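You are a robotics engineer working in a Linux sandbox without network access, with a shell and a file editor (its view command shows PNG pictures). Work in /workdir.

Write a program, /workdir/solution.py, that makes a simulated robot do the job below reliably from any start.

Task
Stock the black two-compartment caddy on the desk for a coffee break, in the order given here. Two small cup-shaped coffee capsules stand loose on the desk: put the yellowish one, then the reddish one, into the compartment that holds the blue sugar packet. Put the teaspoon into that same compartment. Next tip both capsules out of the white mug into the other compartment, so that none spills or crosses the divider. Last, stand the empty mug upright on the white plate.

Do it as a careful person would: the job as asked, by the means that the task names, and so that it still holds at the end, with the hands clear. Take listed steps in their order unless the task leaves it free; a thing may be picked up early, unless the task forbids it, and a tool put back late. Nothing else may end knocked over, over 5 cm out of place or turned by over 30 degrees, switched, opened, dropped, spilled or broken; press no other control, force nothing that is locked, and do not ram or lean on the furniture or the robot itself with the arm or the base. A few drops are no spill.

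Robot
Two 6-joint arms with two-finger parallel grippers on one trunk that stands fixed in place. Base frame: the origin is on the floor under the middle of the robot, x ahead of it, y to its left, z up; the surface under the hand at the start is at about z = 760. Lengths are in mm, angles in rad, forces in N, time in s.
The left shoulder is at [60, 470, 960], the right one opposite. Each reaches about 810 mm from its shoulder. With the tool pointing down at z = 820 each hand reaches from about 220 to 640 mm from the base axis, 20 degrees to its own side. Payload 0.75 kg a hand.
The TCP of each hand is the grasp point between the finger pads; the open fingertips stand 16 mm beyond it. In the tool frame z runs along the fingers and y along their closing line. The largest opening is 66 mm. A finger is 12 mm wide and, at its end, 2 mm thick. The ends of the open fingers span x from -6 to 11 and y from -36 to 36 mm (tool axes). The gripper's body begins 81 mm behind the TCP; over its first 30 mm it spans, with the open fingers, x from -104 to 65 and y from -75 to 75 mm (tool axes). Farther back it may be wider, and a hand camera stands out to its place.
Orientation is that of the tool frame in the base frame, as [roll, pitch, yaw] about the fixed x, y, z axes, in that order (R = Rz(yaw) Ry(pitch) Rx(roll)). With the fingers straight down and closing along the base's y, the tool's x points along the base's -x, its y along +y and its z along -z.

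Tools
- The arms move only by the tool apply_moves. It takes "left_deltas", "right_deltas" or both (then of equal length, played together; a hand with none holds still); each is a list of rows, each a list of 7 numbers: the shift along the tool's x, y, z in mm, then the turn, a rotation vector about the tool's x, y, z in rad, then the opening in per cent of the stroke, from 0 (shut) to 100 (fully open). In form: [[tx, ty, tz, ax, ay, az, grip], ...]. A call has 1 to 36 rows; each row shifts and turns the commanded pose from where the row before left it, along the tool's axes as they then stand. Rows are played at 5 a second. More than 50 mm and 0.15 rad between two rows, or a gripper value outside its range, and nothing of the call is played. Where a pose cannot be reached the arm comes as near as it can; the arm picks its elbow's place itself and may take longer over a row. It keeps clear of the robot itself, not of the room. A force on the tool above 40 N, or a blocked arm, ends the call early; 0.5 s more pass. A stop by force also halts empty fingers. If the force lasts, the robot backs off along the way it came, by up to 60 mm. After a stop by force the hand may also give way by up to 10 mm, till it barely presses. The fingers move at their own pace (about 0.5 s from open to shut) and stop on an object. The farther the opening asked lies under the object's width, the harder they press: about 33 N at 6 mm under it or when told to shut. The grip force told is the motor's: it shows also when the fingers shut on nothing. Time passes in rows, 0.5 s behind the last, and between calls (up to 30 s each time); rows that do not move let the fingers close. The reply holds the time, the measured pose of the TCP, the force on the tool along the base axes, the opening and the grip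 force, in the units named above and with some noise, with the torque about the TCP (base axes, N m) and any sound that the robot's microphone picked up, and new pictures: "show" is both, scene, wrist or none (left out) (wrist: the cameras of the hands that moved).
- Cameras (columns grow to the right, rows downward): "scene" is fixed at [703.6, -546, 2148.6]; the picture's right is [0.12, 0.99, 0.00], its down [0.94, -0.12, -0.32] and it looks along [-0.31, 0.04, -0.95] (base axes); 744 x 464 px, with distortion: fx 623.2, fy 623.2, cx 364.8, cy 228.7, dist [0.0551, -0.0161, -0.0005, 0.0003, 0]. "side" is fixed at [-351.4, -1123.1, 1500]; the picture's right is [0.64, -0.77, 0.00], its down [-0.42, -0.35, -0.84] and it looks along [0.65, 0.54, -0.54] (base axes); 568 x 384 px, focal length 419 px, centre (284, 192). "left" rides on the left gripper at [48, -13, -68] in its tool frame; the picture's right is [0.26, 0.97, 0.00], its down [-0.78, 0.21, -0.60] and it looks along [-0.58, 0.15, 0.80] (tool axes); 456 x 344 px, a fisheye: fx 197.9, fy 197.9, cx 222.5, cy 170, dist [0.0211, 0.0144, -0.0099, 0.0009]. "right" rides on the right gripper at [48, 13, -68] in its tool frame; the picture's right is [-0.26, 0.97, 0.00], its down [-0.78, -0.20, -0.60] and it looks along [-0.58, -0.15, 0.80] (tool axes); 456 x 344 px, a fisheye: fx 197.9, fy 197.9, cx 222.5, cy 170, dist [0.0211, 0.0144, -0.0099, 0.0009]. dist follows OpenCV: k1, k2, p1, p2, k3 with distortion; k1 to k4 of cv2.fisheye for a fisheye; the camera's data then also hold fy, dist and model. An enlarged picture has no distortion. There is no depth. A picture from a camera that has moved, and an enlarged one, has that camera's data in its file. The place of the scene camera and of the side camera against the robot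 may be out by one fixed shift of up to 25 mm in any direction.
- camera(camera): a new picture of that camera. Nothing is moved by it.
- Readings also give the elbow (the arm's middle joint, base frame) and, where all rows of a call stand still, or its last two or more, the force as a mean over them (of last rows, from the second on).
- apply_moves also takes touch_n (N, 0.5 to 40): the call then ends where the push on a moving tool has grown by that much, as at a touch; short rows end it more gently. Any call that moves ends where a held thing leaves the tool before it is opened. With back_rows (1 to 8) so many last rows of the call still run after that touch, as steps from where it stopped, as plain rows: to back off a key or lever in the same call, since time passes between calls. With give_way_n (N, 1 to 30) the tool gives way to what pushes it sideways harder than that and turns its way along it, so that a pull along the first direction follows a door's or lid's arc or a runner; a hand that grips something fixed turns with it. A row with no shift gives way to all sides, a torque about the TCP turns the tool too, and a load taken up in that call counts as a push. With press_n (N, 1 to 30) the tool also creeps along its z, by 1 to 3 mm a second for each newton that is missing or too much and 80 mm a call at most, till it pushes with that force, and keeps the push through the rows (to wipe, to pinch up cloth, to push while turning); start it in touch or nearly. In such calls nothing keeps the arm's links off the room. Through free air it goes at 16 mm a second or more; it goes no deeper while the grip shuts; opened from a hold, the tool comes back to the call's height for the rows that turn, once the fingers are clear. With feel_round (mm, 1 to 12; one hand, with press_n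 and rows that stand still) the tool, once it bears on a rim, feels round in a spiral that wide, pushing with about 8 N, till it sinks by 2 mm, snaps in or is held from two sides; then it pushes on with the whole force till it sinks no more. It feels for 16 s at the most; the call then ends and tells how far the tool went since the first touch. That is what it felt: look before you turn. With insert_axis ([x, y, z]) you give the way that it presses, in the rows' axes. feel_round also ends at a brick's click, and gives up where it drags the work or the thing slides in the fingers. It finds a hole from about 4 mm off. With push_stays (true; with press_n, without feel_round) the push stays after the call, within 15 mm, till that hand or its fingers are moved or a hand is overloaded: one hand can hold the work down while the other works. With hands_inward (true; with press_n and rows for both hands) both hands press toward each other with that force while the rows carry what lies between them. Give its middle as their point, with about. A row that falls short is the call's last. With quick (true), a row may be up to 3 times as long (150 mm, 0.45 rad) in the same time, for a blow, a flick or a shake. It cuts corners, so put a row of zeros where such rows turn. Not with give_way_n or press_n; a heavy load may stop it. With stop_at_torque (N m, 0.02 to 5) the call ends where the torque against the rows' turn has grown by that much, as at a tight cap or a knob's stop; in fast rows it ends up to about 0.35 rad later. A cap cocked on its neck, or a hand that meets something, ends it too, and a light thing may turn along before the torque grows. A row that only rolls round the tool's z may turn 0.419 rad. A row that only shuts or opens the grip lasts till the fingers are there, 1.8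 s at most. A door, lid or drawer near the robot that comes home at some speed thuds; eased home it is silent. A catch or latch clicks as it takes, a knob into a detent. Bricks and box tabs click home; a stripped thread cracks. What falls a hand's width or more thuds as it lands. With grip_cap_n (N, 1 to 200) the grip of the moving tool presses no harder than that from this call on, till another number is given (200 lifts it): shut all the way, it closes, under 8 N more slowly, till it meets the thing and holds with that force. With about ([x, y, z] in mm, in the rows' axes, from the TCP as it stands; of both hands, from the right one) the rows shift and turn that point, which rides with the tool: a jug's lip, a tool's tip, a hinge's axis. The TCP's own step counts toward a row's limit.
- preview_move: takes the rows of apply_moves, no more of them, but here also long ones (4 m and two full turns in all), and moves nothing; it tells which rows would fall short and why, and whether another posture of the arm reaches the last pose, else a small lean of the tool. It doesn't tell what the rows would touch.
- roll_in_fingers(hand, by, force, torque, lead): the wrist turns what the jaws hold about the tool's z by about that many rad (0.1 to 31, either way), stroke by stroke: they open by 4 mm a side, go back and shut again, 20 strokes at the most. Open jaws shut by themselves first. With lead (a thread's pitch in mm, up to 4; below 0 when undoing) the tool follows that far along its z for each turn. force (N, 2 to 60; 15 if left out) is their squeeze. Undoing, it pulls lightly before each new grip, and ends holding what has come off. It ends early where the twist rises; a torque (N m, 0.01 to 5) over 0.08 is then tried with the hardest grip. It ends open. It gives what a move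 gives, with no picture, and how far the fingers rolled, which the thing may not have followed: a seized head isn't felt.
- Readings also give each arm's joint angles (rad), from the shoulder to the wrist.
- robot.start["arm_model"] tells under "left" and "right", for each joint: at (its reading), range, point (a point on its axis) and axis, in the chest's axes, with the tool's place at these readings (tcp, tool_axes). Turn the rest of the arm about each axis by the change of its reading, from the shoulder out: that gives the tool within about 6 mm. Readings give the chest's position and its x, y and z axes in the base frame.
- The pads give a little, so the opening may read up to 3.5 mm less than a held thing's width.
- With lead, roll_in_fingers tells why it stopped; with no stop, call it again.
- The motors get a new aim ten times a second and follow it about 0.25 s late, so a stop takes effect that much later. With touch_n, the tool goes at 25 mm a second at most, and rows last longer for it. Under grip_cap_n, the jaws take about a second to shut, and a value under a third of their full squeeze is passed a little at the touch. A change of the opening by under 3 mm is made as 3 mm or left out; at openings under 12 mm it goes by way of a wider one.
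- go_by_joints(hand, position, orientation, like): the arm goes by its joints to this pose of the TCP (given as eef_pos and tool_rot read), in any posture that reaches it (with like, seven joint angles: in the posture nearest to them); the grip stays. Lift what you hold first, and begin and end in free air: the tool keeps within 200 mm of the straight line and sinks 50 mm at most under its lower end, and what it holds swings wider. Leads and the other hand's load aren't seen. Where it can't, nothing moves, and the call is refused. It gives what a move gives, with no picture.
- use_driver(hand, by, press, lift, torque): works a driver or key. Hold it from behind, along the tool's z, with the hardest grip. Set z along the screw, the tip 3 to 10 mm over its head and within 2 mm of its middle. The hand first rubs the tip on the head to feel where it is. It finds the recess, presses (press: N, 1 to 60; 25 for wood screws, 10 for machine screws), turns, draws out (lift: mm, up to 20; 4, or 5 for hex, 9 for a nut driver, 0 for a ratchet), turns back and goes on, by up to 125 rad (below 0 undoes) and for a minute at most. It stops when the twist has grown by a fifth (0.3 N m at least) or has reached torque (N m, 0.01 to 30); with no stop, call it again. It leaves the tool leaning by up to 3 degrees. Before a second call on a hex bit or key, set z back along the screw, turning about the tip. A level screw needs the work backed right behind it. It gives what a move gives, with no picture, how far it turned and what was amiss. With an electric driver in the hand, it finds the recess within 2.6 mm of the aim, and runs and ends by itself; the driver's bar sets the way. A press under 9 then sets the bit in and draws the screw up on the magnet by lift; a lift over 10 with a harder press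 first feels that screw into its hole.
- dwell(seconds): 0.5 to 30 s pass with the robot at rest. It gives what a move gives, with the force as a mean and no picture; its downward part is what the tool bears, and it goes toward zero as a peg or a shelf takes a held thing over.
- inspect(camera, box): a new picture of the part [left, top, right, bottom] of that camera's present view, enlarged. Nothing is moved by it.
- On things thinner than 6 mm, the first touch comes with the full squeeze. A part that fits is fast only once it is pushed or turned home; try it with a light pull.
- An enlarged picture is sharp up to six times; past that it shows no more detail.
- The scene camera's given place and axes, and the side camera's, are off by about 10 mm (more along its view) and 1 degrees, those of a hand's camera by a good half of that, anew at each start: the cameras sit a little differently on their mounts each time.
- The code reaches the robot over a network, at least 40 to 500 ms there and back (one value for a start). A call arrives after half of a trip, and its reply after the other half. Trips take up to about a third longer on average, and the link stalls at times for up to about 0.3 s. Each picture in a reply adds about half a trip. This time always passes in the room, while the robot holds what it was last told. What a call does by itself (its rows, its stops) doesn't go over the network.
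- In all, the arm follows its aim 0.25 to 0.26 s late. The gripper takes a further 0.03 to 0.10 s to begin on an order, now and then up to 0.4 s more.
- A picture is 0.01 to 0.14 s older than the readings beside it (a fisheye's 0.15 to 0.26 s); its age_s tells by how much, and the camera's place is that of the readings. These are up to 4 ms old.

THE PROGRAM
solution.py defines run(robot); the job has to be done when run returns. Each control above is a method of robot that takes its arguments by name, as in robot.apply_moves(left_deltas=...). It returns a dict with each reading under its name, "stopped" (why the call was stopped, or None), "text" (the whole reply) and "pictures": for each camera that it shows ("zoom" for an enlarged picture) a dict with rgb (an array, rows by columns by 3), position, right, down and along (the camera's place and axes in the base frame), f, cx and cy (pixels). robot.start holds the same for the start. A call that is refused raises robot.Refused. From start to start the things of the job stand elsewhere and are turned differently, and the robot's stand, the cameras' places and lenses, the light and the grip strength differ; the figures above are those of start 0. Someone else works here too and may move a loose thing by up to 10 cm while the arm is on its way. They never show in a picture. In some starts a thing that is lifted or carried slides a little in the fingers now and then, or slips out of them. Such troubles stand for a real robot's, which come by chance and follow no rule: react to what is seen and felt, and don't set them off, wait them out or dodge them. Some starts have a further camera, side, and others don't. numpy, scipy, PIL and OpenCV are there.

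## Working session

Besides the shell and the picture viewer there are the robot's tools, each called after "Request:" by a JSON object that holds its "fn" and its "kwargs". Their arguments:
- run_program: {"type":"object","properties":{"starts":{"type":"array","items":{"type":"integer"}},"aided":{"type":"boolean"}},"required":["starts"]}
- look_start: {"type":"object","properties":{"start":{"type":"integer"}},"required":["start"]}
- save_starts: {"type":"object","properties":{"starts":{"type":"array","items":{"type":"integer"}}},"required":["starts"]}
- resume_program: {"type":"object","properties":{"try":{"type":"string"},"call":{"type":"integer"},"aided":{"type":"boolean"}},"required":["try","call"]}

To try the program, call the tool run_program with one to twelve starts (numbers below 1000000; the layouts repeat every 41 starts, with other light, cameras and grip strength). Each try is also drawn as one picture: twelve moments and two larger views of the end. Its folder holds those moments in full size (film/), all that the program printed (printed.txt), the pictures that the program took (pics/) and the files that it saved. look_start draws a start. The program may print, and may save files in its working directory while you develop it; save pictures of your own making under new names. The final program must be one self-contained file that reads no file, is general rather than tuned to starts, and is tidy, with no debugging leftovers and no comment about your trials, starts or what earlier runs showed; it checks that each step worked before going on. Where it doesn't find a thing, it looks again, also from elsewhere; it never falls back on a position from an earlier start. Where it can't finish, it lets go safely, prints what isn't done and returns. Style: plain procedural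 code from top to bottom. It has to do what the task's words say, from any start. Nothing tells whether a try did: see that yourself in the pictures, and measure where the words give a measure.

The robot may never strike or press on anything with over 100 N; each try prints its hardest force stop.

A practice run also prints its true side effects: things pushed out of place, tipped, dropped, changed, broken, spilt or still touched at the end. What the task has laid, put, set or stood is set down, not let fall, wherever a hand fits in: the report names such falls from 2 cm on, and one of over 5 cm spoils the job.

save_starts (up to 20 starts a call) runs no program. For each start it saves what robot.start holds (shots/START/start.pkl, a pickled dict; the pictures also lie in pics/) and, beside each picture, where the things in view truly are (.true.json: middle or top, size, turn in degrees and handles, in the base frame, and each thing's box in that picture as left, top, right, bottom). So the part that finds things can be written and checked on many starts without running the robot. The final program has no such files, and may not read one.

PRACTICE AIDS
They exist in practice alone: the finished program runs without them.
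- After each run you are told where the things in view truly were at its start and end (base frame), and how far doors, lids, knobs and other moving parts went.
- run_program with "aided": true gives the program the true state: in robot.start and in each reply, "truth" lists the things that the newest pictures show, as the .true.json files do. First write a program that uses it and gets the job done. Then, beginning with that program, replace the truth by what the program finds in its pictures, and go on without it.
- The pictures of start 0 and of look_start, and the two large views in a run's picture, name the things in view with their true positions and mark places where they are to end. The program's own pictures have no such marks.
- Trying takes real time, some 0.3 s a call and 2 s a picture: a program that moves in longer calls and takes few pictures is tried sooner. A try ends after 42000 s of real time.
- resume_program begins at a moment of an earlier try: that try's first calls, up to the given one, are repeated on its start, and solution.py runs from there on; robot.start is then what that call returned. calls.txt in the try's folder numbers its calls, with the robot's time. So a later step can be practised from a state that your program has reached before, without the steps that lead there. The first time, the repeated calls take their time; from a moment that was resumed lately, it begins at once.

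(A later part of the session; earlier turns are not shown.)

```bash
cd /workdir && cat src/25_small.py src/30_plan.py
```

```text
# ---------------------------------------------------------------- the small things

CAPSULE = [np.vstack([ring(17, 0, 12), ring(17, 2, 12)]), np.vstack([ring(14.5, 2, 12), ring(11.5, 27, 12)])]
SPOON = [np.vstack([ring(1, 10, 12) * [23, 14, 1] + [46, 0, 0], [46, 0, 0]]),
         np.vstack([oblong(8, 24, -2.5, 2.5, 12), oblong(-70, -52, -5, 5, 2)])]
SMALL = {"yellow capsule": CAPSULE, "red capsule": CAPSULE, "teaspoon": SPOON}
TINT = {"yellow capsule": -1, "red capsule": 1}


def silhouette(view, parts):
    """Mask of the top view's cells that the parts cover."""
    return sample(covered(view["cam"], parts), project(view["cam"], view["points"])) > 0.5


def large_parts(world, names=tuple(SHAPES)):
    return [placed(world["spots"][name], part) for name in names for part in SHAPES[name]]


def spot_small(world, cam, name, centre, half, step):
    """Likely places of a capsule or the spoon within `half` of `centre`, best first: [(score, spot)]."""
    size = 110 if name == "teaspoon" else 60
    view = top_view(cam, centre, np.add(half, size), 10, step)
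    caddy = ndimage.binary_dilation(silhouette(view, large_parts(world, ["caddy"])), iterations=round(5 / step))
    image, pale = np.maximum(view["unlike"], view["pale"]) * ~caddy, view["pale"] * ~caddy
    view["seen"] = view["seen"] * ~caddy

    def match(yaw):
        parts = [sketch(view, [part @ turn(2, yaw).T], centre, size) for part in SMALL[name]]
        whole = parts[0] | parts[1]
        outside = share(view, image, surround(view, whole, 2 + step, 8 + step), 0.2)
        if name == "teaspoon":
            return np.sqrt(np.abs(share(view, image, parts[0], 0.3) * share(view, image, parts[1], 0.3))) - 1.5 * outside
        rows, cols = np.indices(whole.shape) - np.reshape(ndimage.center_of_mass(whole), (2, 1, 1))
        sector = np.floor(np.arctan2(rows, cols) * 3 / np.pi) % 6
        pale_all_round = np.min([share(view, pale, whole & (sector == i), 0.3) for i in range(6)], 0)
        tint = share(view, np.clip(TINT[name] * view["tint"], -0.5, 0.5), surround(view, ~whole, 4, 99), 0)
        return (share(view, image, whole) - outside) * ramp(pale_all_round, 0, 0.45) * ramp(tint, 0, 0.045)

    yaws = np.radians(np.arange(0, 360, 4)) if name == "teaspoon" else [0.0]
    score, facing = np.full(image.shape, -1.0), np.zeros(image.shape)
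    for yaw in yaws:
        new = match(yaw)
        facing[new > score] = yaw
        score = np.maximum(score, new)
    score *= near(view, centre, half)
    found = []
    for _ in range(4):
        found.append(best_place(view, score, facing.flat[np.argmax(score)]))
        score[near(view, found[-1][1], size / 3)] = 0
    return found


def spot_sugar(world, cam):
    """Place of the blue packet in the caddy's frame, or None."""
    view = top_view(cam, world["spots"]["caddy"], 230, CADDY_RIM, 3)
    at = local(world["spots"]["caddy"], view["points"])
    blue = view["blue"] * view["seen"] * np.all(np.abs(at[..., :2]) < [175, 125], -1)
    patches, count = ndimage.label(blue > 0.5)
    largest = max((patches == i + 1 for i in range(count)), key=np.sum, default=patches > 0)
    return at[largest].mean(0) if largest.sum() * view["step"] ** 2 > 600 else None


def map_clutter(world, cam):
    """Note what else stands on the desk. Narrow things count as low; broad bright ones count as tall,
    and so does the back of the desk where the picture doesn't show it."""
    view = top_view(cam, world["spots"]["caddy"], 800, 0, 4)
    ours = ndimage.binary_dilation(silhouette(view, large_parts(world)), iterations=4)
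    back = local(world["spots"]["caddy"], view["points"])[..., 0]
    unknown = (sample(lens_mask(cam), project(cam, view["points"])) < 1) & (back > 120)
    other = ndimage.binary_opening((view["unlike"] * (1 - view["dark"]) * view["seen"] > 0.7) & ~ours & (back > -150))
    solid = ndimage.binary_fill_holes(other | ndimage.binary_dilation(unknown, iterations=4))
    patches, count = ndimage.label(other & (ndimage.distance_transform_edt(solid) * view["step"] > 40))
    bright = [i for i in range(1, count + 1) if np.percentile(view["light"][patches == i], 75) > 0.35]
    tall = other & (ndimage.distance_transform_edt(~np.isin(patches, bright)) * view["step"] < 60)
    tall = ndimage.binary_dilation(tall, iterations=4) | unknown & ~ndimage.binary_dilation(ours, iterations=12)
    world["clutter"] = dict(view=view, layers=[(other, 50), (tall, 350)])


def erase_clutter(world, name):
    """Take a small thing of the job out of the clutter."""
    clutter = world["clutter"]
    mask = silhouette(clutter["view"], [placed(world["spots"][name], part) for part in SMALL[name]])
    keep = ~ndimage.binary_dilation(mask, iterations=4)
    clutter["layers"] = [(layer & keep, height) for layer, height in clutter["layers"]]


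# ---------------------------------------------------------------- keeping clear

FINGERS_DOWN = turn(1, np.pi)
SIGHT = np.array([-0.75, 0, 0.66])          # where the hand camera sees past the fingers, tool frame
NOTHING = np.zeros((0, 4))


def balls(points, radius=0):
    points = np.reshape(points, (-1, 3))
    return np.c_[points, np.broadcast_to(radius, len(points))]


def skin(*sections):
    """Points on the surface that runs through the given polygons."""
    points = list(sections)
    for a, b in zip(sections, sections[1:]):
        points += [along(p, 12) for p in np.linspace(a, b, 2 + int(np.abs(b - a).max() // 20))]
    return np.unique(np.vstack(points), axis=0)


FINGER = skin(oblong(-2, 9, 0, 2, 16), oblong(-20, 18, 4, 23, -34), oblong(-28, 26, 5, 25, -56))
PALM = np.vstack([
    balls(skin(oblong(-21, 19, -75, 75, -80), oblong(-21, 28, -75, 75, -105))),
    balls(oblong(-37, -24, -10, 10, -93)),
    balls(skin(*[xyz([-102, -58, -69, -112], y, [-100, -119, -145, -126]) for y in (-24, 24)])),
    balls([[-12, 0, -125], [10, 0, -165], [0, 0, -200]], [28, 36, 42])])


def outside_box(x, y, half_x, half_y, radius):
    """Signed distance from a rectangle with round corners."""
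    x, y = np.abs(x) - half_x + radius, np.abs(y) - half_y + radius
    return joined(x, y) - radius


def joined(a, b):
    """Signed distance from where two signed distances, at right angles, are both negative."""
    return np.sqrt(np.maximum(a, 0) ** 2 + np.maximum(b, 0) ** 2) + np.minimum(np.maximum(a, b), 0)


def obstacles(world, without=(), capsule=(17, 31)):
    """A function that gives the distance of points from all that the hand must not touch."""
    spots, view = world["spots"], world["clutter"]["view"]
    sizes = {"plate": (100, 100, 100, PLATE_RIM), "mug": (40, 40, 40, MUG_HEIGHT), "teaspoon": (70, 12, 12, 14),
             **{name: (capsule[0], capsule[0], *capsule) for name in TINT}}
    blocks = [(spots[name], *size) for name, size in sizes.items() if name in spots and name not in without]
    blocks += [([-10, 0, 0], 190, 625, 0, 75), *[([*s[:2], 0], 70, 70, 70, 240) for s in SHOULDER.values()]]
    if "mug" not in without:
        blocks.append(([*placed(spots["mug"], [58, 0, 0])[:2], spots["mug"][2]], 20, 9, 5, 86))
    if "sugar" in world:
        blocks.append(([*placed(spots["caddy"], world["sugar"])[:2], spots["caddy"][2]], 48, 35, 10, 145))
    layers = [((ndimage.distance_transform_edt(~mask) - ndimage.distance_transform_edt(mask)) * view["step"], height)
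              for mask, height in world["clutter"]["layers"] if mask.any()]
    eye, corner = view["cam"]["position"], view["points"][0, 0]

    def seen_from(spot, x, y):
        c, s = float(np.cos(spot[2])), float(np.sin(spot[2]))
        x, y = x - float(spot[0]), y - float(spot[1])
        return c * x + s * y, c * y - s * x

    def distance(points):
        x, y, z = (points - DESK * UP).reshape(-1, 3).T.astype(np.float32, order="C")
        u, v = seen_from(spots["caddy"], x, y)
        flare = np.clip(z / CADDY_RIM, 0, 1)
        ridge = np.maximum(z - CADDY_TOP, 0.79 * (np.abs(u) - 100) + 0.61 * (z - CADDY_TOP))
        away = [joined(np.abs(outside_box(u, v, 160 + 15 * flare, 109.5 + 16.5 * flare, 30)) - 2, z - CADDY_RIM),
                joined(np.abs(outside_box(u, v, 177, 127, 33)) - 3, np.abs(z - CADDY_RIM + 3) - 3),
                joined(np.abs(v) - 4, np.maximum(ridge, np.abs(u) - 175))]
        away += [joined(outside_box(*seen_from(spot, x, y), *size), z - top) for spot, *size, top in blocks]
        stretch = (eye[2] - DESK) / (eye[2] - DESK - z)
        cells = [tuple(np.clip((c - corner[i]) / view["step"] + 0.5, 0, len(view["seen"]) - 1).astype(int)
                       for i, c in enumerate(xy))
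                 for xy in ((x, y), (eye[0] + (x - eye[0]) * stretch, eye[1] + (y - eye[1]) * stretch))]
        away += [joined(np.maximum(flat[cells[0]], flat[cells[1]]), z - top) for flat, top in layers]
        away.append(z + 30 * ("desk" in without))
        return np.min(away, 0).reshape(points.shape[:-1])

    return distance


def clearance(distance, hand, q, gap, load=NOTHING):
    """How near the hand, its load (balls in the tool frame) and the forearm come to anything."""
    tcp, axes, elbow = forward(hand, q)
    fingers = FINGER + [0, gap / 2, 0]
    body = np.vstack([PALM, balls(fingers), balls(fingers * [1, -1, 1]), [51, 17 * MIRROR[hand], -88, 15]])
    forearm = np.linspace(tcp - WRIST_TO_TCP * axes[..., 2], elbow, 6)
    least = distance(forearm).min(0) - 36
    for part in (body, load):
        if part.size:
            points = tcp[..., None, :] + part[..., :3] @ np.swapaxes(axes, -1, -2)
            least = np.minimum(least, (distance(points) - part[..., 3]).min(-1))
    return least


def tight(slack):
    """A cost that fades where there is slack and grows steadily where there is none."""
    return np.exp(-np.maximum(slack, 0)) + 3 * np.maximum(-slack, 0)


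def judge(world, distance, hand, tcp, axes, gap, load=NOTHING, wanted=10):
    """Joint angles, cost and least slack (in mm; negative where it can't be done) of tool poses."""
    q, reach = inverse(hand, tcp, axes)
    read = q - world["errors"][hand][:6]
    margin = np.minimum(np.minimum(read - JOINT_LOW, JOINT_HIGH - read).min(-1) - 0.04, q[..., 4] - 0.12)
    clear = clearance(distance, hand, q, gap, load)
    cost = tight(clear / wanted) + 2 * tight(clear / 3) + 0.7 * tight(margin / 0.08) + 0.7 * tight((reach - 6) / 10)
    return q, cost, np.minimum(np.minimum(clear, 200 * margin), reach - 3)


def choose(option, ranges, count=40, rounds=20):
    """The cheapest plan with values in the given ranges, found by differential evolution.
    option(*values) describes many plans at once: a dict of arrays, one of them their cost."""
    random = np.random.default_rng(0)
    low, high = np.transpose(ranges)
    tries = random.uniform(low, high, (5 * count, len(low)))
    costs = option(*tries.T)["cost"]
    tries, costs = tries[np.argsort(costs)[:count]], np.sort(costs)[:count]
    for _ in range(rounds):
        leaders = tries[np.argsort(costs)[random.integers(0, count // 4, count)]]
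        step = leaders - tries + random.permutation(tries) - random.permutation(tries)
        new = np.clip(tries + random.uniform(0.3, 0.9, (count, 1)) * step, low, high)
        new_costs = option(*new.T)["cost"]
        better = new_costs < costs
        tries[better], costs[better] = new[better], new_costs[better]
    best = tries[np.argmin(costs)]
    return dict({key: value[0] for key, value in option(*best[:, None]).items()}, values=best)


def hand_down(yaw, pitch, roll=0):
    """Tool axes: fingers down, turned about the upright, then leaned along and across the fingers' width."""
    return turn(2, yaw) @ turn(0, roll) @ turn(1, pitch) @ FINGERS_DOWN


def carried(axes, vectors):
    return (axes @ np.asarray(vectors, float)[..., None])[..., 0]


def plan_way(world, hand, goal):
    """A smooth way in joint angles from where the arm is to the goal, well clear of everything."""
    arm, distance = world["arms"][hand], obstacles(world, [world["arms"][hand]["holds"]])
    ends = np.array([joints(world, hand), goal])
    tcp, axes, _ = forward(hand, ends)
    gap = max(world["reply"][hand + "_finger_gap"], arm["opening"])
    offset = world["errors"][hand][:6]

    def curve(bends, t):
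        a, b = np.moveaxis(bends, -2, 0)[..., None, :]
        return (1 - t) ** 3 * ends[0] + 3 * (1 - t) ** 2 * t * a + 3 * (1 - t) * t ** 2 * b + t ** 3 * ends[1]

    def option(*shifts):
        bends = inverse(hand, tcp + np.stack(shifts, -1).reshape(-1, 2, 3), axes)[0]
        bends[..., 3::2] = ends[:, 3::2] + wrap(bends[..., 3::2] - ends[:, 3::2])
        bends = np.clip(bends, JOINT_LOW + offset + 0.05, JOINT_HIGH + offset - 0.05)
        q = curve(bends, np.linspace(0.04, 0.96, 16)[:, None])
        way, tool, _ = forward(hand, q)
        clear = clearance(distance, hand, q, gap, arm["load"])
        cost = tight((clear - 10) / 10).sum(1) + np.linalg.norm(np.diff(way, axis=1), axis=2).sum(1) / 1000
        if arm["upright"] is not None:
            cost += tight((carried(tool, arm["upright"])[..., 2].min(1) - 0.3) / 0.05)
        return dict(bends=bends, cost=cost, clear=clear.min(1))

    plain = option(*np.zeros((6, 1)))
    easy = plain["clear"][0] > 45 and arm["upright"] is None
    bends = plain["bends"][0] if easy else choose(option, [(-120, 120), (-120, 120), (0, 320)] * 2, 16, 10)["bends"]
    return curve(bends, np.linspace(0, 1, 80)[:, None])


def viewpoints(world, hand, target, near_far, count, steep=0.65):
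    """Postures, as unlike as may be, from which the hand camera looks down at the target."""
    random = np.random.default_rng(0)
    down, bearing, roll = random.uniform([np.arcsin(steep), -np.pi, -np.pi], [1.5, np.pi, np.pi], (1500, 3)).T
    axes = turn(2, bearing) @ turn(1, down + np.pi / 2) @ turn(2, roll) @ turn(1, -np.arctan2(SIGHT[0], SIGHT[2]))
    tcp = target - random.uniform(*near_far, (1500, 1)) * carried(axes, SIGHT) - carried(axes, [48, 0, -68])
    q, cost, _ = judge(world, obstacles(world, [world["arms"][hand]["holds"]]), hand, tcp, axes, STROKE,
                       world["arms"][hand]["load"], wanted=35)
    cost += tight((tcp[:, 0] - 100) / 30) + tight((-0.2 - axes[:, 2, 2]) / 0.1) + tight((1.9 - np.abs(q[:, 3])) / 0.1)
    cost += tight((np.linalg.norm((tcp - SHOULDER[hand])[:, :2], axis=1) - 170) / 20)
    q = q[np.argsort(cost)[:40]]
    chosen = [q[np.argmin(np.linalg.norm(q - joints(world, hand), axis=1))]]
    while len(chosen) < count:
        apart = np.linalg.norm((q[:, None] - chosen) * [2, 2, 2, 1.5, 1.5, 0.7], axis=2).min(1)
        chosen.append(q[np.argmax(apart)])
    return chosen
```

```bash
cd /workdir && cat src/32_grasp.py src/35_move.py
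```

```text
# ---------------------------------------------------------------- planning grasps, releases and the pour

HOVER = 70.0                                # how far the hand backs off along its fingers
CAPSULE_BALLS = np.vstack([balls(ring(16, 1, 8), 1), balls([0, 0, 15], 13)])
SPOON_BALLS = np.vstack([balls(xyz(np.arange(-66, 30, 12), 0, np.linspace(3, 12, 8)), 3),
                         balls(ring(1, 9, 8) * [22, 13, 1] + [46, 0, 0], 1), balls([46, 0, 6], 6)])
MUG_BALLS = np.vstack([balls(ring(38, z, 18), 2) for z in (2, 32, 62, 93)]
                      + [balls([part.mean(0) for part in handle_parts()], 8)])


def in_hand(body, spot, tcp, axes):
    """The balls of a thing that stands at `spot`, in the frame of the tool that takes it."""
    points = (placed(spot, body[:, :3]) - tcp[..., None, :]) @ axes
    return np.concatenate([points, np.broadcast_to(body[:, 3:], points.shape[:-1] + (1,))], -1)


def judge_dip(world, distance, hand, tcp, axes, out, gap, load=NOTHING):
    """A plan for a pose that is entered straight from `out` away."""
    q, cost, slack = judge(world, distance, hand, tcp + np.array([0, 0.4, 1])[:, None, None] * out, axes, gap, load)
    return dict(hand=np.full(len(tcp), hand), tcp=tcp, axes=axes, above=tcp + out, entry=q[-1],
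                cost=cost.max(0) + 0.2 * cost.mean(0), slack=slack.min(0))


def plan_capsule_grasp(world, hand, name, like=None):
    spot, distance = world["spots"][name], obstacles(world, [name, "desk"])

    def option(yaw, pitch, roll):
        axes = hand_down(yaw, pitch, roll)
        tcp = placed(spot, [0, 0, 13]) - carried(axes, FINGERTIP - [0, 0, 5])
        plan = judge_dip(world, distance, hand, tcp, axes, -HOVER * axes[..., 2], 60)
        plan["cost"] += 0.6 * pitch ** 2 + 4 * roll ** 2 + 0.01 * plan["entry"][:, 5] ** 2
        return plan

    return choose(option, [(-np.pi, np.pi), (-0.9, 0.9), (-0.2, 0.2)] if like is None else np.c_[like, like])


def plan_capsule_release(world, hand, name, load):
    """Where the held capsule stands on the floor of the sugar's compartment."""
    caddy, distance, side = world["spots"]["caddy"], obstacles(world, [name, "desk"]), np.sign(world["sugar"][1])

    def option(u, v, yaw, pitch, roll, drop):
        axes = hand_down(caddy[2] + side * np.pi / 2 + yaw, pitch, roll)
        points = load[:, :3] @ np.swapaxes(axes, 1, 2)
        tcp = placed(caddy, xyz(u, side * v, CADDY_FLOOR + drop))
        tcp -= xyz(*points[..., :2].mean(1).T, (points[..., 2] - load[:, 3]).min(1))
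        plan = judge_dip(world, distance, hand, tcp, axes, (CADDY_RIM + 25) * UP, 46, load)
        plan["cost"] += drop / 25 + 0.5 * (pitch ** 2 + roll ** 2) + np.maximum(v - 42, 0) / 60
        return plan

    return choose(option, [(-140, 140), (25, 95), (-0.6, 0.6), (-0.3, 0.3), (-0.35, 0.35), (0, 12)], 50, 40)


def plan_spoon_grasp(world, hand, name, like=None):
    spot, distance = world["spots"][name], obstacles(world, [name, "desk"])

    def option(flip, skew, pitch, roll, at):
        axes = hand_down(spot[2] + skew, pitch, roll) @ turn(2, np.pi * (flip > 0))
        tcp = placed(spot, xyz(at, 0, 8)) - carried(axes, FINGERTIP - xyz(0, 0, 6 - 6 * np.abs(pitch)))
        plan = judge_dip(world, distance, hand, tcp, axes, -HOVER * axes[..., 2], 40)
        plan["cost"] += 1.2 * (pitch + 0.3) ** 2 + 2 * roll ** 2 + 3 * skew ** 2 + ((at + 14) / 35) ** 2
        return plan

    return choose(option, [(-1, 1), (-0.4, 0.4), (-0.7, 0.6), (-0.7, 0.7), (-30, 5)] if like is None else np.c_[like, like])


def plan_spoon_release(world, hand, name, load):
    """Where the held spoon is as near the floor of the sugar's compartment as the hand can bring it."""
    caddy, side = world["spots"]["caddy"], np.sign(world["sugar"][1])
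    distance = obstacles(world, [name, "desk"], capsule=(11, 55))

    def option(u, v, flip, yaw, pitch, roll, drop):
        axes = hand_down(caddy[2] + yaw, pitch, roll) @ turn(2, np.pi * (flip > 0))
        points = load[:, :3] @ np.swapaxes(axes, 1, 2)
        heights = points[..., 2] - load[:, 3]
        tcp = placed(caddy, xyz(u, side * v, CADDY_FLOOR + drop - heights.min(1)))
        plan = judge_dip(world, distance, hand, tcp, axes, (CADDY_RIM + 25) * UP, 20, load)
        fall = drop + heights.mean(1) - heights.min(1)
        plan["cost"] += fall / 12
        return dict(plan, fall=fall)

    return choose(option, [(-140, 140), (40, 100), (-1, 1), (-0.7, 0.7), (-0.5, 0.5), (-0.2, 0.2), (0, 30)], 80, 60)


def rim_grasp(spot, around, flip, lean):
    """Tool pose with the fingers on both sides of the mug's wall, `around` from its handle."""
    axes = hand_down(spot[2] + around + np.pi / 2, lean) @ turn(2, np.pi * (flip > 0))
    pinch = placed(spot, xyz(38 * np.cos(around), 38 * np.sin(around), MUG_HEIGHT - 12))
    return pinch - carried(axes, [1, 0, 0]), axes


def stand_option(world, distance, hand, grasp, yaw, x, y):
    """The mug, taken at its spot with the given tool pose, turned by `yaw` and stood on the plate."""
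    mug, (tcp, axes) = world["spots"]["mug"], grasp
    goal = placed(world["spots"]["plate"], xyz(x, y, PLATE_WELL)) + carried(turn(2, yaw), tcp - placed(mug, [0, 0, 0]))
    tool = turn(2, yaw) @ axes
    plan = judge_dip(world, distance, hand, goal, tool, -50 * tool[..., 2], 30, in_hand(MUG_BALLS, mug, tcp, axes))
    plan["cost"] += (x ** 2 + y ** 2) / 25 ** 2 + 0.02 * yaw ** 2
    return plan


def pour_option(world, distance, hand, grasp, tilts, heading, twist, u, v, z, rise):
    """The mug, taken at its spot with the given tool pose, tipped over its lip at (u, v, z) of the caddy,
    the fingers on top."""
    mug, caddy, (tcp, axes) = world["spots"]["mug"], world["spots"]["caddy"], grasp
    side, tilts = -np.sign(world["sugar"][1]), np.array(tilts)[:, None]
    middle = placed(mug, [0, 0, MUG_HEIGHT])
    facing = np.arctan2(middle[1] - tcp[..., 1], middle[0] - tcp[..., 0]) + twist
    lip = middle + carried(turn(2, facing), [MUG_RADIUS, 0, 0])
    tipped = turn(2, caddy[2] + heading) @ turn(1, tilts) @ turn(2, -facing)
    height = z + MUG_HEIGHT * np.maximum(np.cos(tilts), 0) + rise * np.maximum(-np.cos(tilts), 0)
    goal = placed(caddy, xyz(u, side * v, height)) + carried(tipped, tcp - lip)
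    q, cost, slack = judge(world, distance, hand, goal, tipped @ axes, 4, in_hand(MUG_BALLS, mug, tcp, axes), 14)
    flight = 500 * np.sqrt(2 * (z + rise / 2 + 15 - CADDY_RIM) / 9810)
    margin = np.min([-outside_box(u + far * np.cos(heading), v + side * far * np.sin(heading) - 60, 170, 56, 30) - 17
                     for far in (15, 10 + flight)], 0)
    jump = np.abs(np.diff(q, axis=0)).max((0, 2))
    cost = cost.max(0) + 0.3 * cost.mean(0) + 4 * tight(margin / 15) + (z + rise / 2) / 60 + tight((1.3 - jump) / 0.15)
    return dict(q=np.swapaxes(q, 0, 1), cost=cost, slack=np.minimum(slack.min(0), margin), margin=margin)


POUR_RANGES = [(0, 2 * np.pi), (-0.4, 0.4), (-130, 150), (25, 115), (125, 220), (0, 180)]
POUR_TILTS = np.radians([50, 85, 110, 130])
STAND_RANGES = [(-np.pi, np.pi), (-15, 15), (-15, 15)]


def plan_mug_grasp(world, hand):
    """A grasp of the mug's rim from which it can be both tipped out and stood on the plate."""
    mug, plans = world["spots"]["mug"], []
    distance = obstacles(world, ["mug", "desk", "plate"])
    for flip in (-1, 1):
        def option(around, lean, *stand):
            tcp, axes = rim_grasp(mug, around, flip, lean)
            plan = judge_dip(world, distance, hand, tcp, axes, -HOVER * axes[..., 2], 40)
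            end = stand_option(world, distance, hand, (tcp, axes), *stand)
            plan["cost"] += end["cost"] + 2 * lean ** 2 + tight((0.9 - np.abs(np.abs(around) - 1.4)) / 0.15)
            return dict(plan, slack=np.minimum(plan["slack"], end["slack"]))

        plan = choose(option, [(-2.4, 2.4), (-0.6, 0.6), *STAND_RANGES])
        pour = choose(lambda *x: pour_option(world, distance, hand, (plan["tcp"], plan["axes"]), POUR_TILTS, *x),
                      POUR_RANGES, 40, 30)
        plan["values"] = np.array([plan["values"][0], flip, plan["values"][1]])
        plans.append(dict(plan, cost=plan["cost"] + pour["cost"], slack=min(plan["slack"], pour["slack"]), pour=pour))
    return min(plans, key=lambda p: p["cost"])


# ---------------------------------------------------------------- moving and looking

DEAD_BAND = np.array([4, 30, 10, 5, 7, 5]) / 1000      # by how much a joint's command turns back before the joint does


class Trouble(Exception):
    """A step went wrong and may be tried again."""


def joints(world, hand):
    """The arm's true joint angles."""
    return read_joints(world["reply"], hand) + world["errors"][hand][:6]


def pose(world, hand):
    return forward(hand, joints(world, hand))[:2]


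def rows_between(hand, q):
    """Shifts and turns, in the tool's axes, from each posture to the next."""
    tcp, axes, _ = forward(hand, q)
    back = np.swapaxes(axes[:-1], 1, 2)
    return np.c_[carried(back, np.diff(tcp, axis=0)), Rotation.from_matrix(back @ axes[1:]).as_rotvec()]


def row_sizes(rows, shift, angle):
    return np.maximum(np.linalg.norm(rows[:, :3], axis=1) / shift, np.linalg.norm(rows[:, 3:], axis=1) / angle)


def follow(world, hand, way, pace=30, rest=1, **options):
    """Move through true joint angles at `pace` mm a row. The commands lead each joint by its sag and friction."""
    arm = world["arms"][hand]
    way = np.vstack([joints(world, hand), way])
    sizes = np.maximum(row_sizes(rows_between(hand, way), pace, min(pace / 200, 0.13)),
                       np.abs(np.diff(way, axis=0)).max(1) / 0.15)
    at = np.r_[0, np.cumsum(sizes + 1e-9)]
    way = np.stack([np.interp(np.linspace(0, at[-1], int(at[-1]) + 2), at, q) for q in way.T], 1)
    last, sag, commands = way[0], arm["command"] - way[0] - arm["play"], [arm["command"]]
    for q in way[1:]:
        moves = np.abs(q - last) > 0.002
        arm["play"], last = np.where(moves, np.sign(q - last) * DEAD_BAND / 2, arm["play"]), np.where(moves, q, last)
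        step = np.array([commands[-1], np.clip(last + sag + arm["play"], JOINT_LOW, JOINT_HIGH)])
        commands += list(np.linspace(*step, 2 + int(row_sizes(rows_between(hand, step), 48, 0.145)[0]))[1:])
    grip = 100 * arm["opening"] / STROKE
    rows = [[*row, grip] for row in rows_between(hand, np.array(commands + commands[-1:] * rest)).tolist()]
    for first in range(0, len(rows), 36):
        reply = world["reply"] = world["robot"].apply_moves(**{hand + "_deltas": rows[first:first + 36]}, **options)
        if reply["stopped"]:
            arm.update(command=read_joints(reply, hand), play=np.zeros(6))
            raise Trouble(reply["stopped"])
    arm["command"] = commands[-1]


def travel(world, hand, goal):
    follow(world, hand, plan_way(world, hand, goal), 25 if world["arms"][hand]["holds"] else 35)


def straight(world, hand, tcp, axes, pace=12, **options):
    """Move the tool along a straight line."""
    now = joints(world, hand)
    start, tool, _ = forward(hand, now)
    t = np.linspace(0, 1, 12)[:, None]
    way = inverse(hand, start + t * (tcp - start), tool @ spin(t * Rotation.from_matrix(tool.T @ axes).as_rotvec()))[0]
    way[:, 2] = np.maximum(way[:, 2], 0.35)
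    follow(world, hand, np.unwrap(np.vstack([now, way]), axis=0), pace, **options)


def settle(world, hand, tcp, axes, within=2.5):
    """Correct the tool's place till it is there."""
    for _ in range(4):
        if np.linalg.norm(pose(world, hand)[0] - tcp) < within:
            break
        straight(world, hand, tcp, axes)


def set_fingers(world, hand, opening, rest=3, **options):
    world["arms"][hand]["opening"] = opening
    follow(world, hand, joints(world, hand), rest=rest, **options)
    return world["reply"][hand + "_finger_gap"]


def snap(world, source):
    """A new shot of the scene camera or of a hand's."""
    return shot_of(world["robot"].camera(camera=source)["pictures"][source], source, world["reply"])


def look(world, source):
    return corrected(snap(world, source), world["errors"])


def enlarge(world, cam, point, radius):
    """An enlarged shot of what lies within `radius` of a point."""
    pixels = project(cam, point + ring(radius, 0, 16) @ cam["axes"].T)
    size = np.array(cam["rgb"].shape[1::-1])
    low = np.clip(pixels.min(0), 0, size - 40)
    box = [int(v) for v in np.r_[low, np.clip(pixels.max(0), low + 40, size)]]
    picture = world["robot"].inspect(camera=cam["source"], box=box)["pictures"]["zoom"]
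    return shot_of(picture, cam["source"], world["reply"])
```

```bash
cd /workdir && cat src/40_task.py dev/wrap.py dev/lib.py dev/lg.sh dev/common.py
```

```text
# ---------------------------------------------------------------- getting one's bearings

def park(world, hand, aside=1.4):
    """Fold the arm and swing it away from the caddy."""
    towards = world["spots"]["caddy"][:2] - SHOULDER[hand][:2] if "caddy" in world["spots"] else [1, 0]
    bearing = np.clip(np.arctan2(towards[1], towards[0]) - MIRROR[hand] * aside, -2.2, 2.2)
    goal = np.array([bearing, -0.35, 1.65, 0, 1.8, 0])
    if np.abs(joints(world, hand) - goal).max() > 0.1:
        travel(world, hand, goal) if "clutter" in world else follow(world, hand, np.linspace(joints(world, hand), goal))


def make_room(world, hand):
    for other in world["hands"]:
        if other != hand:
            park(world, other)


def calibrate(world, overview):
    """Look at the caddy from several postures to learn where the hands and cameras truly are."""
    spots = world["spots"]
    shots = [overview]
    for hand in world["hands"]:
        make_room(world, hand)
        target = placed(spots["caddy"], [0, 0, 60])
        if np.linalg.norm(spots["plate"][:2] - SHOULDER[hand][:2]) < 700:
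            target = 0.6 * target + 0.4 * placed(spots["plate"], [0, 0, 0])
        postures = viewpoints(world, hand, target, (330, 480), 7)
        while postures:
            postures.sort(key=lambda q: np.abs(q - joints(world, hand)).max())
            travel(world, hand, postures.pop(0))
            shots.append(snap(world, hand))
    cams = [corrected(shot, world["errors"]) for shot in shots]
    cams[1:] = [align(cam, spots) for cam in cams[1:]]
    sources = ["scene"] + world["hands"]
    adjust(world, shots, [[find_edges(cam, spots, name, 3) for name in SHAPES] for cam in cams], sources, list(SHAPES), 5)
    refine(world, shots, sources, list(SHAPES), (6, 3, 2))
    world["shots"] = shots


def get_bearings(world):
    shot = shot_of(world["reply"]["pictures"]["scene"], "scene", world["reply"])
    if not survey(world, shot, list(SHAPES), ["scene"]):
        raise Trouble("not found")
    map_clutter(world, corrected(shot, world["errors"]))
    world["hands"] = [hand for hand in ("right", "left")
                      if np.linalg.norm(world["spots"]["caddy"][:2] - SHOULDER[hand][:2]) < 780]
    calibrate(world, shot)
    cam = corrected(shot, world["errors"])
    map_clutter(world, cam)
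    world["sugar"] = spot_sugar(world, cam)
    for name in SMALL:
        world["spots"][name] = spot_small(world, cam, name, world["spots"]["caddy"], [450, 700], 2.5)[0][1]
        erase_clutter(world, name)


# ---------------------------------------------------------------- the steps

def take_small(world, name):
    spoon, spots = name == "teaspoon", world["spots"]
    plan_grasp, plan_release, body = ((plan_spoon_grasp, plan_spoon_release, SPOON_BALLS) if spoon else
                                      (plan_capsule_grasp, plan_capsule_release, CAPSULE_BALLS))
    plans = [plan_grasp(world, hand, name) for hand in world["hands"]]
    if len(plans) > 1:
        for plan in plans:
            load = in_hand(body, spots[name], plan["tcp"], plan["axes"])
            plan["cost"] += plan_release(world, plan["hand"], name, load)["cost"]
    plan = min(plans, key=lambda p: p["cost"])
    hand = str(plan["hand"])
    arm = world["arms"][hand]
    make_room(world, hand)
    arm["opening"] = STROKE
    travel(world, hand, plan["entry"])
    cam = corrected(enlarge(world, look(world, hand), placed(spots[name], [0, 0, 10]), 110), world["errors"])
    score, spots[name] = spot_small(world, cam, name, spots[name], 35, 0.7)[0]
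    plan = plan_grasp(world, hand, name, plan["values"])
    tcp, axes = plan["tcp"], plan["axes"]
    arm["opening"] = 30 if spoon else 58
    raised = tcp + UP * abs(axes[2, 1]) * (arm["opening"] - (8 if spoon else 30)) / 2
    straight(world, hand, raised - 30 * axes[:, 2], axes)
    straight(world, hand, raised, axes, 8)
    settle(world, hand, raised, axes)
    arm["opening"] = 0
    straight(world, hand, tcp, axes, 3, rest=6, grip_cap_n=200 if spoon else 10)
    arm.update(holds=name, load=in_hand(body, spots[name], *pose(world, hand)))
    straight(world, hand, plan["above"], axes)
    plan = plan_release(world, hand, name, arm["load"])
    travel(world, hand, plan["entry"])
    look(world, hand)
    tcp, axes = plan["tcp"], plan["axes"]
    straight(world, hand, tcp + 35 * UP, axes, 18)
    settle(world, hand, tcp + 33 * UP, axes, 4)
    straight(world, hand, tcp, axes, 8)
    settle(world, hand, tcp, axes, 4)
    set_fingers(world, hand, 22 if spoon else 46)
    spots[name] = np.r_[(tcp + arm["load"][:, :3] @ axes.T).mean(0)[:2], spots["caddy"][2]]
    arm.update(holds=None, load=NOTHING)
    straight(world, hand, plan["above"], axes, 20)
    enlarge(world, look(world, hand), placed(spots[name], [0, 0, 10]), 110)
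    look(world, "scene")


def empty_mug(world):
    spots, hand = world["spots"], "right"
    arm = world["arms"][hand]
    make_room(world, hand)
    plan = plan_mug_grasp(world, hand)
    arm["opening"] = STROKE
    travel(world, hand, plan["entry"])
    refine(world, [snap(world, hand)], [], ["mug"], (12, 6, 3), ["mug"])
    tcp, axes = rim_grasp(spots["mug"], *plan["values"])
    arm["opening"] = 40
    straight(world, hand, tcp - 40 * axes[:, 2], axes)
    straight(world, hand, tcp, axes, 10)
    settle(world, hand, tcp, axes)
    set_fingers(world, hand, 0, 5, grip_cap_n=200)
    grasp = pose(world, hand)
    arm.update(holds="mug", load=in_hand(MUG_BALLS, spots["mug"], *grasp), upright=UP @ grasp[1])
    straight(world, hand, tcp + 50 * UP, axes, 8)
    look(world, hand)
    distance = obstacles(world, ["mug", "desk", "plate"])
    values = choose(lambda *x: pour_option(world, distance, hand, grasp, POUR_TILTS, *x), POUR_RANGES, 50, 50)["values"]
    tilts = np.arange(50, 131, 5)
    way = pour_option(world, distance, hand, grasp, np.radians(tilts), *values[:, None])["q"][0]
    travel(world, hand, way[0])
    look(world, "scene")
    for low, high in ((50, 90), (95, 100), (105, 110), (115, 120), (125, 130)):
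        follow(world, hand, way[(tilts >= low) & (tilts <= high)], 12, 3)
        tcp, axes = pose(world, hand)
        enlarge(world, look(world, hand), tcp + axes @ arm["load"][:72, :3].mean(0), 55)
    follow(world, hand, way[::-1], 20)
    look(world, hand)
    plan = choose(lambda *x: stand_option(world, distance, hand, grasp, *x), STAND_RANGES)
    tcp, axes = plan["tcp"], plan["axes"]
    travel(world, hand, plan["entry"])
    look(world, hand)
    straight(world, hand, tcp + 15 * UP, axes, 8)
    straight(world, hand, tcp - 8 * UP, axes, 4)
    set_fingers(world, hand, 30)
    arm.update(holds=None, load=NOTHING, upright=None)
    straight(world, hand, tcp - HOVER * axes[:, 2], axes)
    look(world, hand)
    spots["mug"] = spots["plate"].copy()
    park(world, hand)
    enlarge(world, look(world, "scene"), placed(spots["caddy"], [0, 0, 50]), 220)


def run(robot):
    world = dict(robot=robot, reply=robot.start, spots={}, hands=[],
                 errors={source: 0 * spread for source, spread in ERROR_SPREAD.items()},
                 arms={hand: dict(command=read_joints(robot.start, hand), play=np.zeros(6), opening=STROKE,
                                  holds=None, load=NOTHING, upright=None) for hand in SHOULDER})
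    get_bearings(world)
    for name in SMALL:
        take_small(world, name)
    empty_mug(world)


# ======== development logging ========
import pickle, inspect as _insp, traceback, copy, sys as _sys
np.set_printoptions(precision=2, suppress=True, linewidth=220)
_LOG = dict(calls=[], shots=[]); _F = open('log.txt', 'w'); _W = {}
def _say(*a): print(*a, file=_F, flush=True)
def _I(a): return np.round(a).astype(int).tolist()
def _state():
    w = _W.get('w', {}); return copy.deepcopy({k: w[k] for k in ('errors', 'spots', 'arms', 'sugar', 'hands') if k in w})
class _Spy:
    def __init__(s, r): s.r = r; s.start = r.start; s.Refused = r.Refused; s.n = 0
    def __getattr__(s, k):
        def f(**kw):
            st = []; fr = _sys._getframe(1)
            while fr:
                if 'world' in fr.f_locals: _W['w'] = fr.f_locals['world']; st.append('%s:%d' % (fr.f_code.co_name, fr.f_lineno))
                fr = fr.f_back
            r = getattr(s.r, k)(**kw); s.n += 1; w = _W['w']
            st = [x for x in st if not x.startswith(('follow', 'run', 'snap', '_'))][:2]
            _LOG['calls'].append(dict(n=s.n, k=k, st=st, kw={a: b for a, b in kw.items() if 'deltas' not in a}, reply=r, state=_state()))
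            o = '%d %s' % (s.n, '<'.join(st))
            for h in SHOULDER:
                if h + '_deltas' in kw:
                    p, R, _ = forward(h, read_joints(r, h) + w['errors'][h][:6])
                    o += ' %s t%.0f rows%d at%s gap%.1f/%.0fN F%s' % (h[0], r['time'], len(kw[h + '_deltas']), _I(local(w['spots'].get('caddy', np.zeros(3)), p)), r[h + '_finger_gap'], r[h + '_gripper_force'], _I(r[h + '_wrist_force']))
            for a in r:
                if 'sound' in a or 'heard' in a: o += ' [%s: %s]' % (a, r[a])
            if r['stopped']: o += ' STOP ' + r['stopped']
            _say(o)
            return r
        return f
def _trace(name, show):
    old = globals().get(name)
    if old is None: return
    def _new(*a, **k):
        r = old(*a, **k)
        try: _say('   ', name, show(r, *a))
        except Exception as e: _say('   ', name, 'showfail', e)
        return r
    globals()[name] = _new
for _n in ('plan_capsule_grasp', 'plan_spoon_grasp', 'plan_capsule_release', 'plan_spoon_release', 'plan_mug_grasp', 'plan_pour', 'plan_stand'):
    _trace(_n, lambda r, w, *a: 'cost %.2f slack %.0f %s %s' % (r['cost'], r['slack'], _I(local(w['spots']['caddy'], r['tcp'])) if 'tcp' in r else '', r.get('values', r.get('fall', ''))))
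_trace('spot_small', lambda r, w, cam, name, c, *a: (name, cam['source'], [(round(s, 2), _I(local(w['spots']['caddy'], np.r_[p[:2], 0])[:2])) for s, p in r[:2]]))
_trace('calibrate', lambda r, w, *a: [(np.degrees(e[:6]), e[6:9], np.degrees(e[9:])) for e in (w['errors'][h] for h in w['hands'])])
_trace('agreement', lambda r, w, s, n: (s['source'], n, np.round(r, 2)))
_run = run
def run(robot):
    try: _run(_Spy(robot))
    except Exception: _say(traceback.format_exc()); print(traceback.format_exc()[-400:])
    finally:
        _LOG.update(start=robot.start, end=_state()); pickle.dump(_LOG, open('log.pkl', 'wb'))
from common import *
import sol as S,time
def log(r): return pickle.load(open(glob.glob(f'/workdir/runs/{r}/log.pkl')[0],'rb'))
def I(a): return np.round(a).astype(int).tolist()
def jac(h,q):
    p,R,_=S.forward(h,q);P,RR,_=S.forward(h,q+1e-5*np.eye(6))
    return np.r_[(P-p).T/1e-2,Rot.from_matrix(RR@R.T).as_rotvec().T/1e-5]
def shots(L):
    "call number -> (shot, state)"
    last=L['start'];out={}
    for c in L['calls']:
        if 'right_eef_pos' in c['reply']: last=c['reply']
        for k,p in c['reply']['pictures'].items():
            out[c['n']]=(S.shot_of(p,c['kw'].get('camera',k),last),dict(c['state'],reply=last))
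    return out
def moves(L,names=('coffee capsule','teaspoon','coffee mug','used plate')):
    seen=set()
    for c in [dict(n=0,reply=L['start'],st='')]+L['calls']:
        for t in c['reply'].get('truth',[]):
            k=(t['name'],tuple(np.round(np.array(t.get('centre',[0]))/2)))
            if t['name'] in names and k not in seen:
                seen.add(k)
                if c['n']: yield c['n'],t['name'][-7:],I(t['centre']),t['yaw'],t['tilt']
#!/bin/sh
# lg.sh run from to : log lines of calls from..to
awk -v a=$2 -v b=$3 '/^[0-9]/{n=$1} n>=a&&n<=b' /workdir/runs/$1/log.txt | grep -v '^ *File\|^ *~\|^Trace' | cut -c1-170 | sed 's/straight:[0-9]*<//;s/travel:[0-9]*</T /;s/look:[0-9]*</L /;s/array//g;s/, /,/g'
import json,pickle,glob,os,sys
import numpy as np, cv2
from scipy.spatial.transform import Rotation as Rot
from scipy.optimize import least_squares
np.set_printoptions(precision=2,suppress=True,linewidth=200)
def load(s): return pickle.load(open(f'/workdir/shots/{s}/start.pkl','rb'))
def truth(s,cam=None):
    th={}
    for f in glob.glob(f'/workdir/shots/{s}/pics/000_{cam or "*"}.true.json'):
        for t in json.load(open(f))['things']:
            th[(t['name'],tuple(t.get('centre',t.get('top'))))]=t
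    return list(th.values())
def axes(p): return np.stack([p['right'],p['down'],p['along']],1).astype(float)
def project(p,X,pos=None,R=None):
    pos=np.array(p['position']) if pos is None else pos; R=axes(p) if R is None else R
    d=(np.asarray(X,float)-pos)@R
    x,y,z=d[...,0],d[...,1],d[...,2]
    m=p.get('model')
    if m=='fisheye':
        r=np.hypot(x,y)+1e-9; t=np.arctan2(r,z); k=p['dist']
        s=t*(1+k[0]*t**2+k[1]*t**4+k[2]*t**6+k[3]*t**8)/r; u,v=x*s,y*s
    else:
        u,v=x/z,y/z
        if m=='radial':
            k1,k2,p1,p2,k3=p['dist']; r2=u*u+v*v; s=1+k1*r2+k2*r2**2+k3*r2**3
            u,v=u*s+2*p1*u*v+p2*(r2+2*u*u), v*s+p1*(r2+2*v*v)+2*p2*u*v
    return np.stack([p['cx']+p['f']*u,p['cy']+p.get('fy',p['f'])*v],-1)
def layout(s):
    T=truth(s); L={}
    cs=[t for t in T if t['name']=='caddy']
    m=[t for t in T if t['name']=='coffee mug'][0]
    if len(cs)==2:
        a,b=[np.array(t['top'][:2]) for t in cs]; yaw=np.radians(cs[0]['yaw']-180); v=np.array([-np.sin(yaw),np.cos(yaw)]); c=(a+b)/2
    else:
        yaw=np.radians(cs[0]['yaw']-180); v=np.array([-np.sin(yaw),np.cos(yaw)]); c=np.array(cs[0]['top'][:2])-58.5*v
    yaw=(yaw+np.pi)%(2*np.pi)-np.pi
    L['caddy']=np.r_[c,yaw]; my=np.radians(m['yaw']); L['mug']=np.r_[np.array(m['centre'][:2])-18.5*np.array([np.cos(my),np.sin(my)]),my]
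    L['plate']=np.array([t for t in T if t['name']=='used plate'][0]['centre'][:2])
    L['caps']=[np.array(t['centre'][:2]) for t in T if t['name']=='coffee capsule' and t['centre'][2]<777]
    t=[t for t in T if t['name']=='teaspoon'][0]; L['spoon']=np.r_[t['centre'][:2],np.radians(t['yaw'])]
    L['T']=T
    return L
```

```bash
cd /workdir && ls runs | tail -20 && dev/lg.sh 012_start45 0 200 | head -130
```

```text
004_start9
005_start0
005_start15
005_start21
006_start13
007_start13
008_start13
009_start13
010_start2
010_start7
011_start2
012_start45
012_start50
012_start55
012_start61
012_start72
1 T calibrate:1035 r t7 rows19 at[-156,-85,364] gap66.0/0N F[7,-12,8]
2 calibrate:1036<get_bearings:1052
3 T calibrate:1035 r t10 rows10 at[-52,-45,387] gap66.0/0N F[-11,6,-7]
4 calibrate:1036<get_bearings:1052
5 T calibrate:1035 r t12 rows6 at[51,-168,349] gap66.0/0N F[-10,19,-11]
6 calibrate:1036<get_bearings:1052
7 T calibrate:1035 r t20 rows36 at[-161,-217,375] gap66.0/0N F[11,-10,5]
8 calibrate:1036<get_bearings:1052
9 T calibrate:1035 r t23 rows9 at[-30,-354,283] gap66.0/0N F[-6,16,-4]
10 calibrate:1036<get_bearings:1052
11 T calibrate:1035 r t26 rows9 at[13,-142,398] gap66.0/0N F[1,-1,-6]
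12 calibrate:1036<get_bearings:1052
13 T calibrate:1035 r t28 rows6 at[-9,-230,277] gap66.0/0N F[11,-12,2]
14 calibrate:1036<get_bearings:1052
    calibrate [(([ 0.94,-0.11,-0.4 ,-3.9 , 1.24, 2.41]),([ 6.76, 7.82,-5.04]),([0.25,0.4 ,0.02]))]
    spot_small ('yellow capsule','scene',[(0.96,[-11,173]),(0.48,[87,-675])])
    spot_small ('red capsule','scene',[(0.98,[33,250]),(0.88,[93,231])])
    spot_small ('teaspoon','scene',[(0.84,[-176,360]),(0.42,[59,280])])
    plan_capsule_grasp cost 0.75 slack 17 [-18,179,20] [ 1.44  0.61 -0.14]
15 T take_small:1077 r t40 rows19 at[-49,208,83] gap66.0/0N F[6,1,5]
16 L take_small:1078
17 enlarge:1002<take_small:1078
    spot_small ('yellow capsule','right',[(0.99,[-12,177]),(0.0,[-60,171])])
    plan_capsule_grasp cost 0.73 slack 20 [-19,183,20] [ 1.44  0.61 -0.14]
18 take_small:1084 r t42 rows5 at[-35,193,46] gap58.1/0N F[-24,2,4]
19 take_small:1085 r t44 rows5 at[-19,183,22] gap58.1/0N F[-25,2,5]
20 take_small:1088 r t46 rows7 at[-18,183,21] gap31.0/0N F[-14,1,4]
21 take_small:1090 r t49 rows7 at[-52,206,69] gap29.9/9N F[20,0,-8]
    plan_capsule_release cost 0.56 slack 11 [-60,46,31] [-58.85  43.94  -0.19   0.3   -0.15   0.02]
22 T take_small:1092 r t53 rows15 at[-61,46,175] gap29.9/8N F[24,-6,2]
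23 L take_small:1093
24 take_small:1095 r t56 rows8 at[-59,47,71] gap29.9/8N F[3,0,5]
25 settle:978 r t57 rows2 at[-61,45,63] gap29.9/8N F[-19,6,2]
26 take_small:1097 r t58 rows5 at[-59,47,32] gap29.9/9N F[5,-2,5]
27 set_fingers:983<take_small:1099 r t60 rows4 at[-58,46,32] gap46.0/0N F[5,0,5]
28 take_small:1102 r t62 rows9 at[-60,44,168] gap46.0/0N F[-1,1,-8]
29 L take_small:1103
30 enlarge:1002<take_small:1103
31 L take_small:1104
    plan_capsule_grasp cost 0.50 slack 21 [29,249,24] [-0.61 -0.65  0.01]
32 T take_small:1077 r t68 rows18 at[-12,240,79] gap66.0/0N F[24,-1,-6]
33 L take_small:1078
34 enlarge:1002<take_small:1078
    spot_small ('red capsule','right',[(0.03,[65,233]),(0.0,[42,117])])
    plan_capsule_grasp cost 1.76 slack 4 [61,232,24] [-0.61 -0.65  0.01]
35 take_small:1084 r t71 rows7 at[42,229,53] gap57.9/0N F[-25,5,3]
36 take_small:1085 r t73 rows6 at[62,232,24] gap57.9/0N F[-30,6,5]
37 take_small:1088 r t76 rows7 at[63,231,23] gap24.9/0N F[-12,3,3]
38 take_small:1090 r t78 rows7 at[18,220,73] gap0.0/16N F[25,-4,-6]
    plan_capsule_release cost 0.73 slack 10 [-116,57,35] [-123.71   44.36   -0.17    0.25    0.25    2.55]
39 T take_small:1092 r t84 rows21 at[-115,55,179] gap0.0/16N F[23,-8,1]
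40 L take_small:1093
41 take_small:1095 r t86 rows8 at[-114,57,73] gap0.0/16N F[3,-2,4]
42 settle:978 r t87 rows2 at[-115,57,67] gap0.0/16N F[5,-2,5]
43 take_small:1097 r t89 rows6 at[-116,58,36] gap0.0/16N F[4,-2,4]
44 set_fingers:983<take_small:1099 r t91 rows4 at[-116,58,35] gap45.8/0N F[5,0,5]
45 take_small:1102 r t94 rows9 at[-116,56,173] gap45.8/0N F[-3,2,-8]
46 L take_small:1103
47 enlarge:1002<take_small:1103
48 L take_small:1104
    plan_spoon_grasp cost 0.07 slack 32 [-177,339,18] [  0.2   -0.01  -0.37  -0.01 -14.59]
49 T take_small:1077 r t101 rows26 at[-178,314,89] gap65.8/0N F[-6,0,5]
50 L take_small:1078
51 enlarge:1002<take_small:1078
    spot_small ('teaspoon','right',[(0.88,[-178,361]),(0.0,[-163,156])])
    plan_spoon_grasp cost 0.07 slack 32 [-178,339,18] [  0.2   -0.01  -0.37  -0.01 -14.59]
52 take_small:1084 r t107 rows5 at[-178,330,47] gap41.8/0N F[-17,-2,3]
53 take_small:1085 r t108 rows5 at[-179,338,20] gap29.9/0N F[-20,-2,7]
54 take_small:1088 r t110 rows7 at[-177,340,20] gap5.9/29N F[-22,-1,5]
55 take_small:1090 r t112 rows7 at[-180,312,74] gap5.9/29N F[21,1,-6]
    plan_spoon_release cost 2.54 slack 5 [-88,76,47] [-88.13  75.57   0.61   0.    -0.    -0.1    0.  ]
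56 T take_small:1092 r t122 rows36 at[-80,123,257] gap5.9/29N F[28,-7,8]
57 T take_small:1092 r t123 rows6 at[-89,74,191] gap5.7/30N F[22,-6,2]
58 L take_small:1093
59 take_small:1095 r t126 rows8 at[-89,78,84] gap5.7/29N F[4,-2,6]
60 settle:978 r t127 rows2 at[-88,76,81] gap5.7/29N F[5,-1,5]
61 take_small:1097 r t129 rows6 at[-87,76,51] gap5.7/29N F[-7,3,8]
62 set_fingers:983<take_small:1099 r t131 rows4 at[-87,76,51] gap21.8/0N F[-6,2,9]
63 take_small:1102 r t133 rows8 at[-87,74,181] gap21.8/0N F[-3,0,-8]
64 L take_small:1103
65 enlarge:1002<take_small:1103
66 L take_small:1104
    plan_mug_grasp cost 4.87 slack 16 [-144,-259,83] [ 1.4  -1.   -0.01]
67 T empty_mug:1113 r t142 rows29 at[-146,-257,155] gap66.0/0N F[2,-2,6]
68 empty_mug:1114
69 empty_mug:1117 r t144 rows4 at[-144,-260,123] gap40.0/0N F[2,-2,6]
70 empty_mug:1118 r t146 rows5 at[-143,-259,83] gap40.0/0N F[2,-4,5]
71 set_fingers:983<empty_mug:1120 r t148 rows6 at[-143,-259,81] gap5.1/29N F[2,-4,8]
72 empty_mug:1123 r t150 rows8 at[-147,-259,129] gap5.1/29N F[1,1,-14]
73 L empty_mug:1124
74 T empty_mug:1129 r t156 rows18 at[-11,-106,246] gap4.6/28N F[2,-1,4]
75 L empty_mug:1130
76 empty_mug:1132 r t160 rows16 at[-51,-83,208] gap4.6/29N F[3,-2,3]
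77 L empty_mug:1134
78 enlarge:1002<empty_mug:1134
79 empty_mug:1132 r t163 rows6 at[-65,-79,224] gap4.6/29N F[4,-2,3]
80 L empty_mug:1134
81 enlarge:1002<empty_mug:1134
82 empty_mug:1132 r t165 rows6 at[-78,-73,236] gap4.6/29N F[3,-2,3]
83 L empty_mug:1134
84 enlarge:1002<empty_mug:1134
85 empty_mug:1132 r t168 rows7 at[-91,-67,247] gap4.6/29N F[-8,3,5]
86 L empty_mug:1134
87 enlarge:1002<empty_mug:1134
88 empty_mug:1132 r t171 rows6 at[-101,-59,253] gap4.6/29N F[-7,4,5] [heard: thud,thud]
89 L empty_mug:1134
90 enlarge:1002<empty_mug:1134
91 empty_mug:1135 r t175 rows17 at[-16,-116,233] gap4.6/28N F[-12,8,-4]
92 L empty_mug:1136
93 T empty_mug:1139 r t181 rows22 at[-77,-437,131] gap4.6/29N F[-2,19,-3]
94 L empty_mug:1140
95 empty_mug:1141 r t183 rows5 at[-72,-442,104] gap4.6/30N F[2,-5,3]
96 empty_mug:1142 r t186 rows8 at[-75,-443,88] gap4.8/29N F[-1,-13,16]
97 set_fingers:983<empty_mug:1143 r t187 rows4 at[-74,-440,83] gap29.7/0N F[1,-2,5]
98 empty_mug:1145 r t190 rows8 at[-76,-439,155] gap29.7/0N F[1,5,-9]
99 L empty_mug:1146
100 T park:1014 r t193 rows13 at[-397,-380,390] gap29.7/0N F[-2,-10,7]
101 L empty_mug:1149
102 enlarge:1002<empty_mug:1149
```

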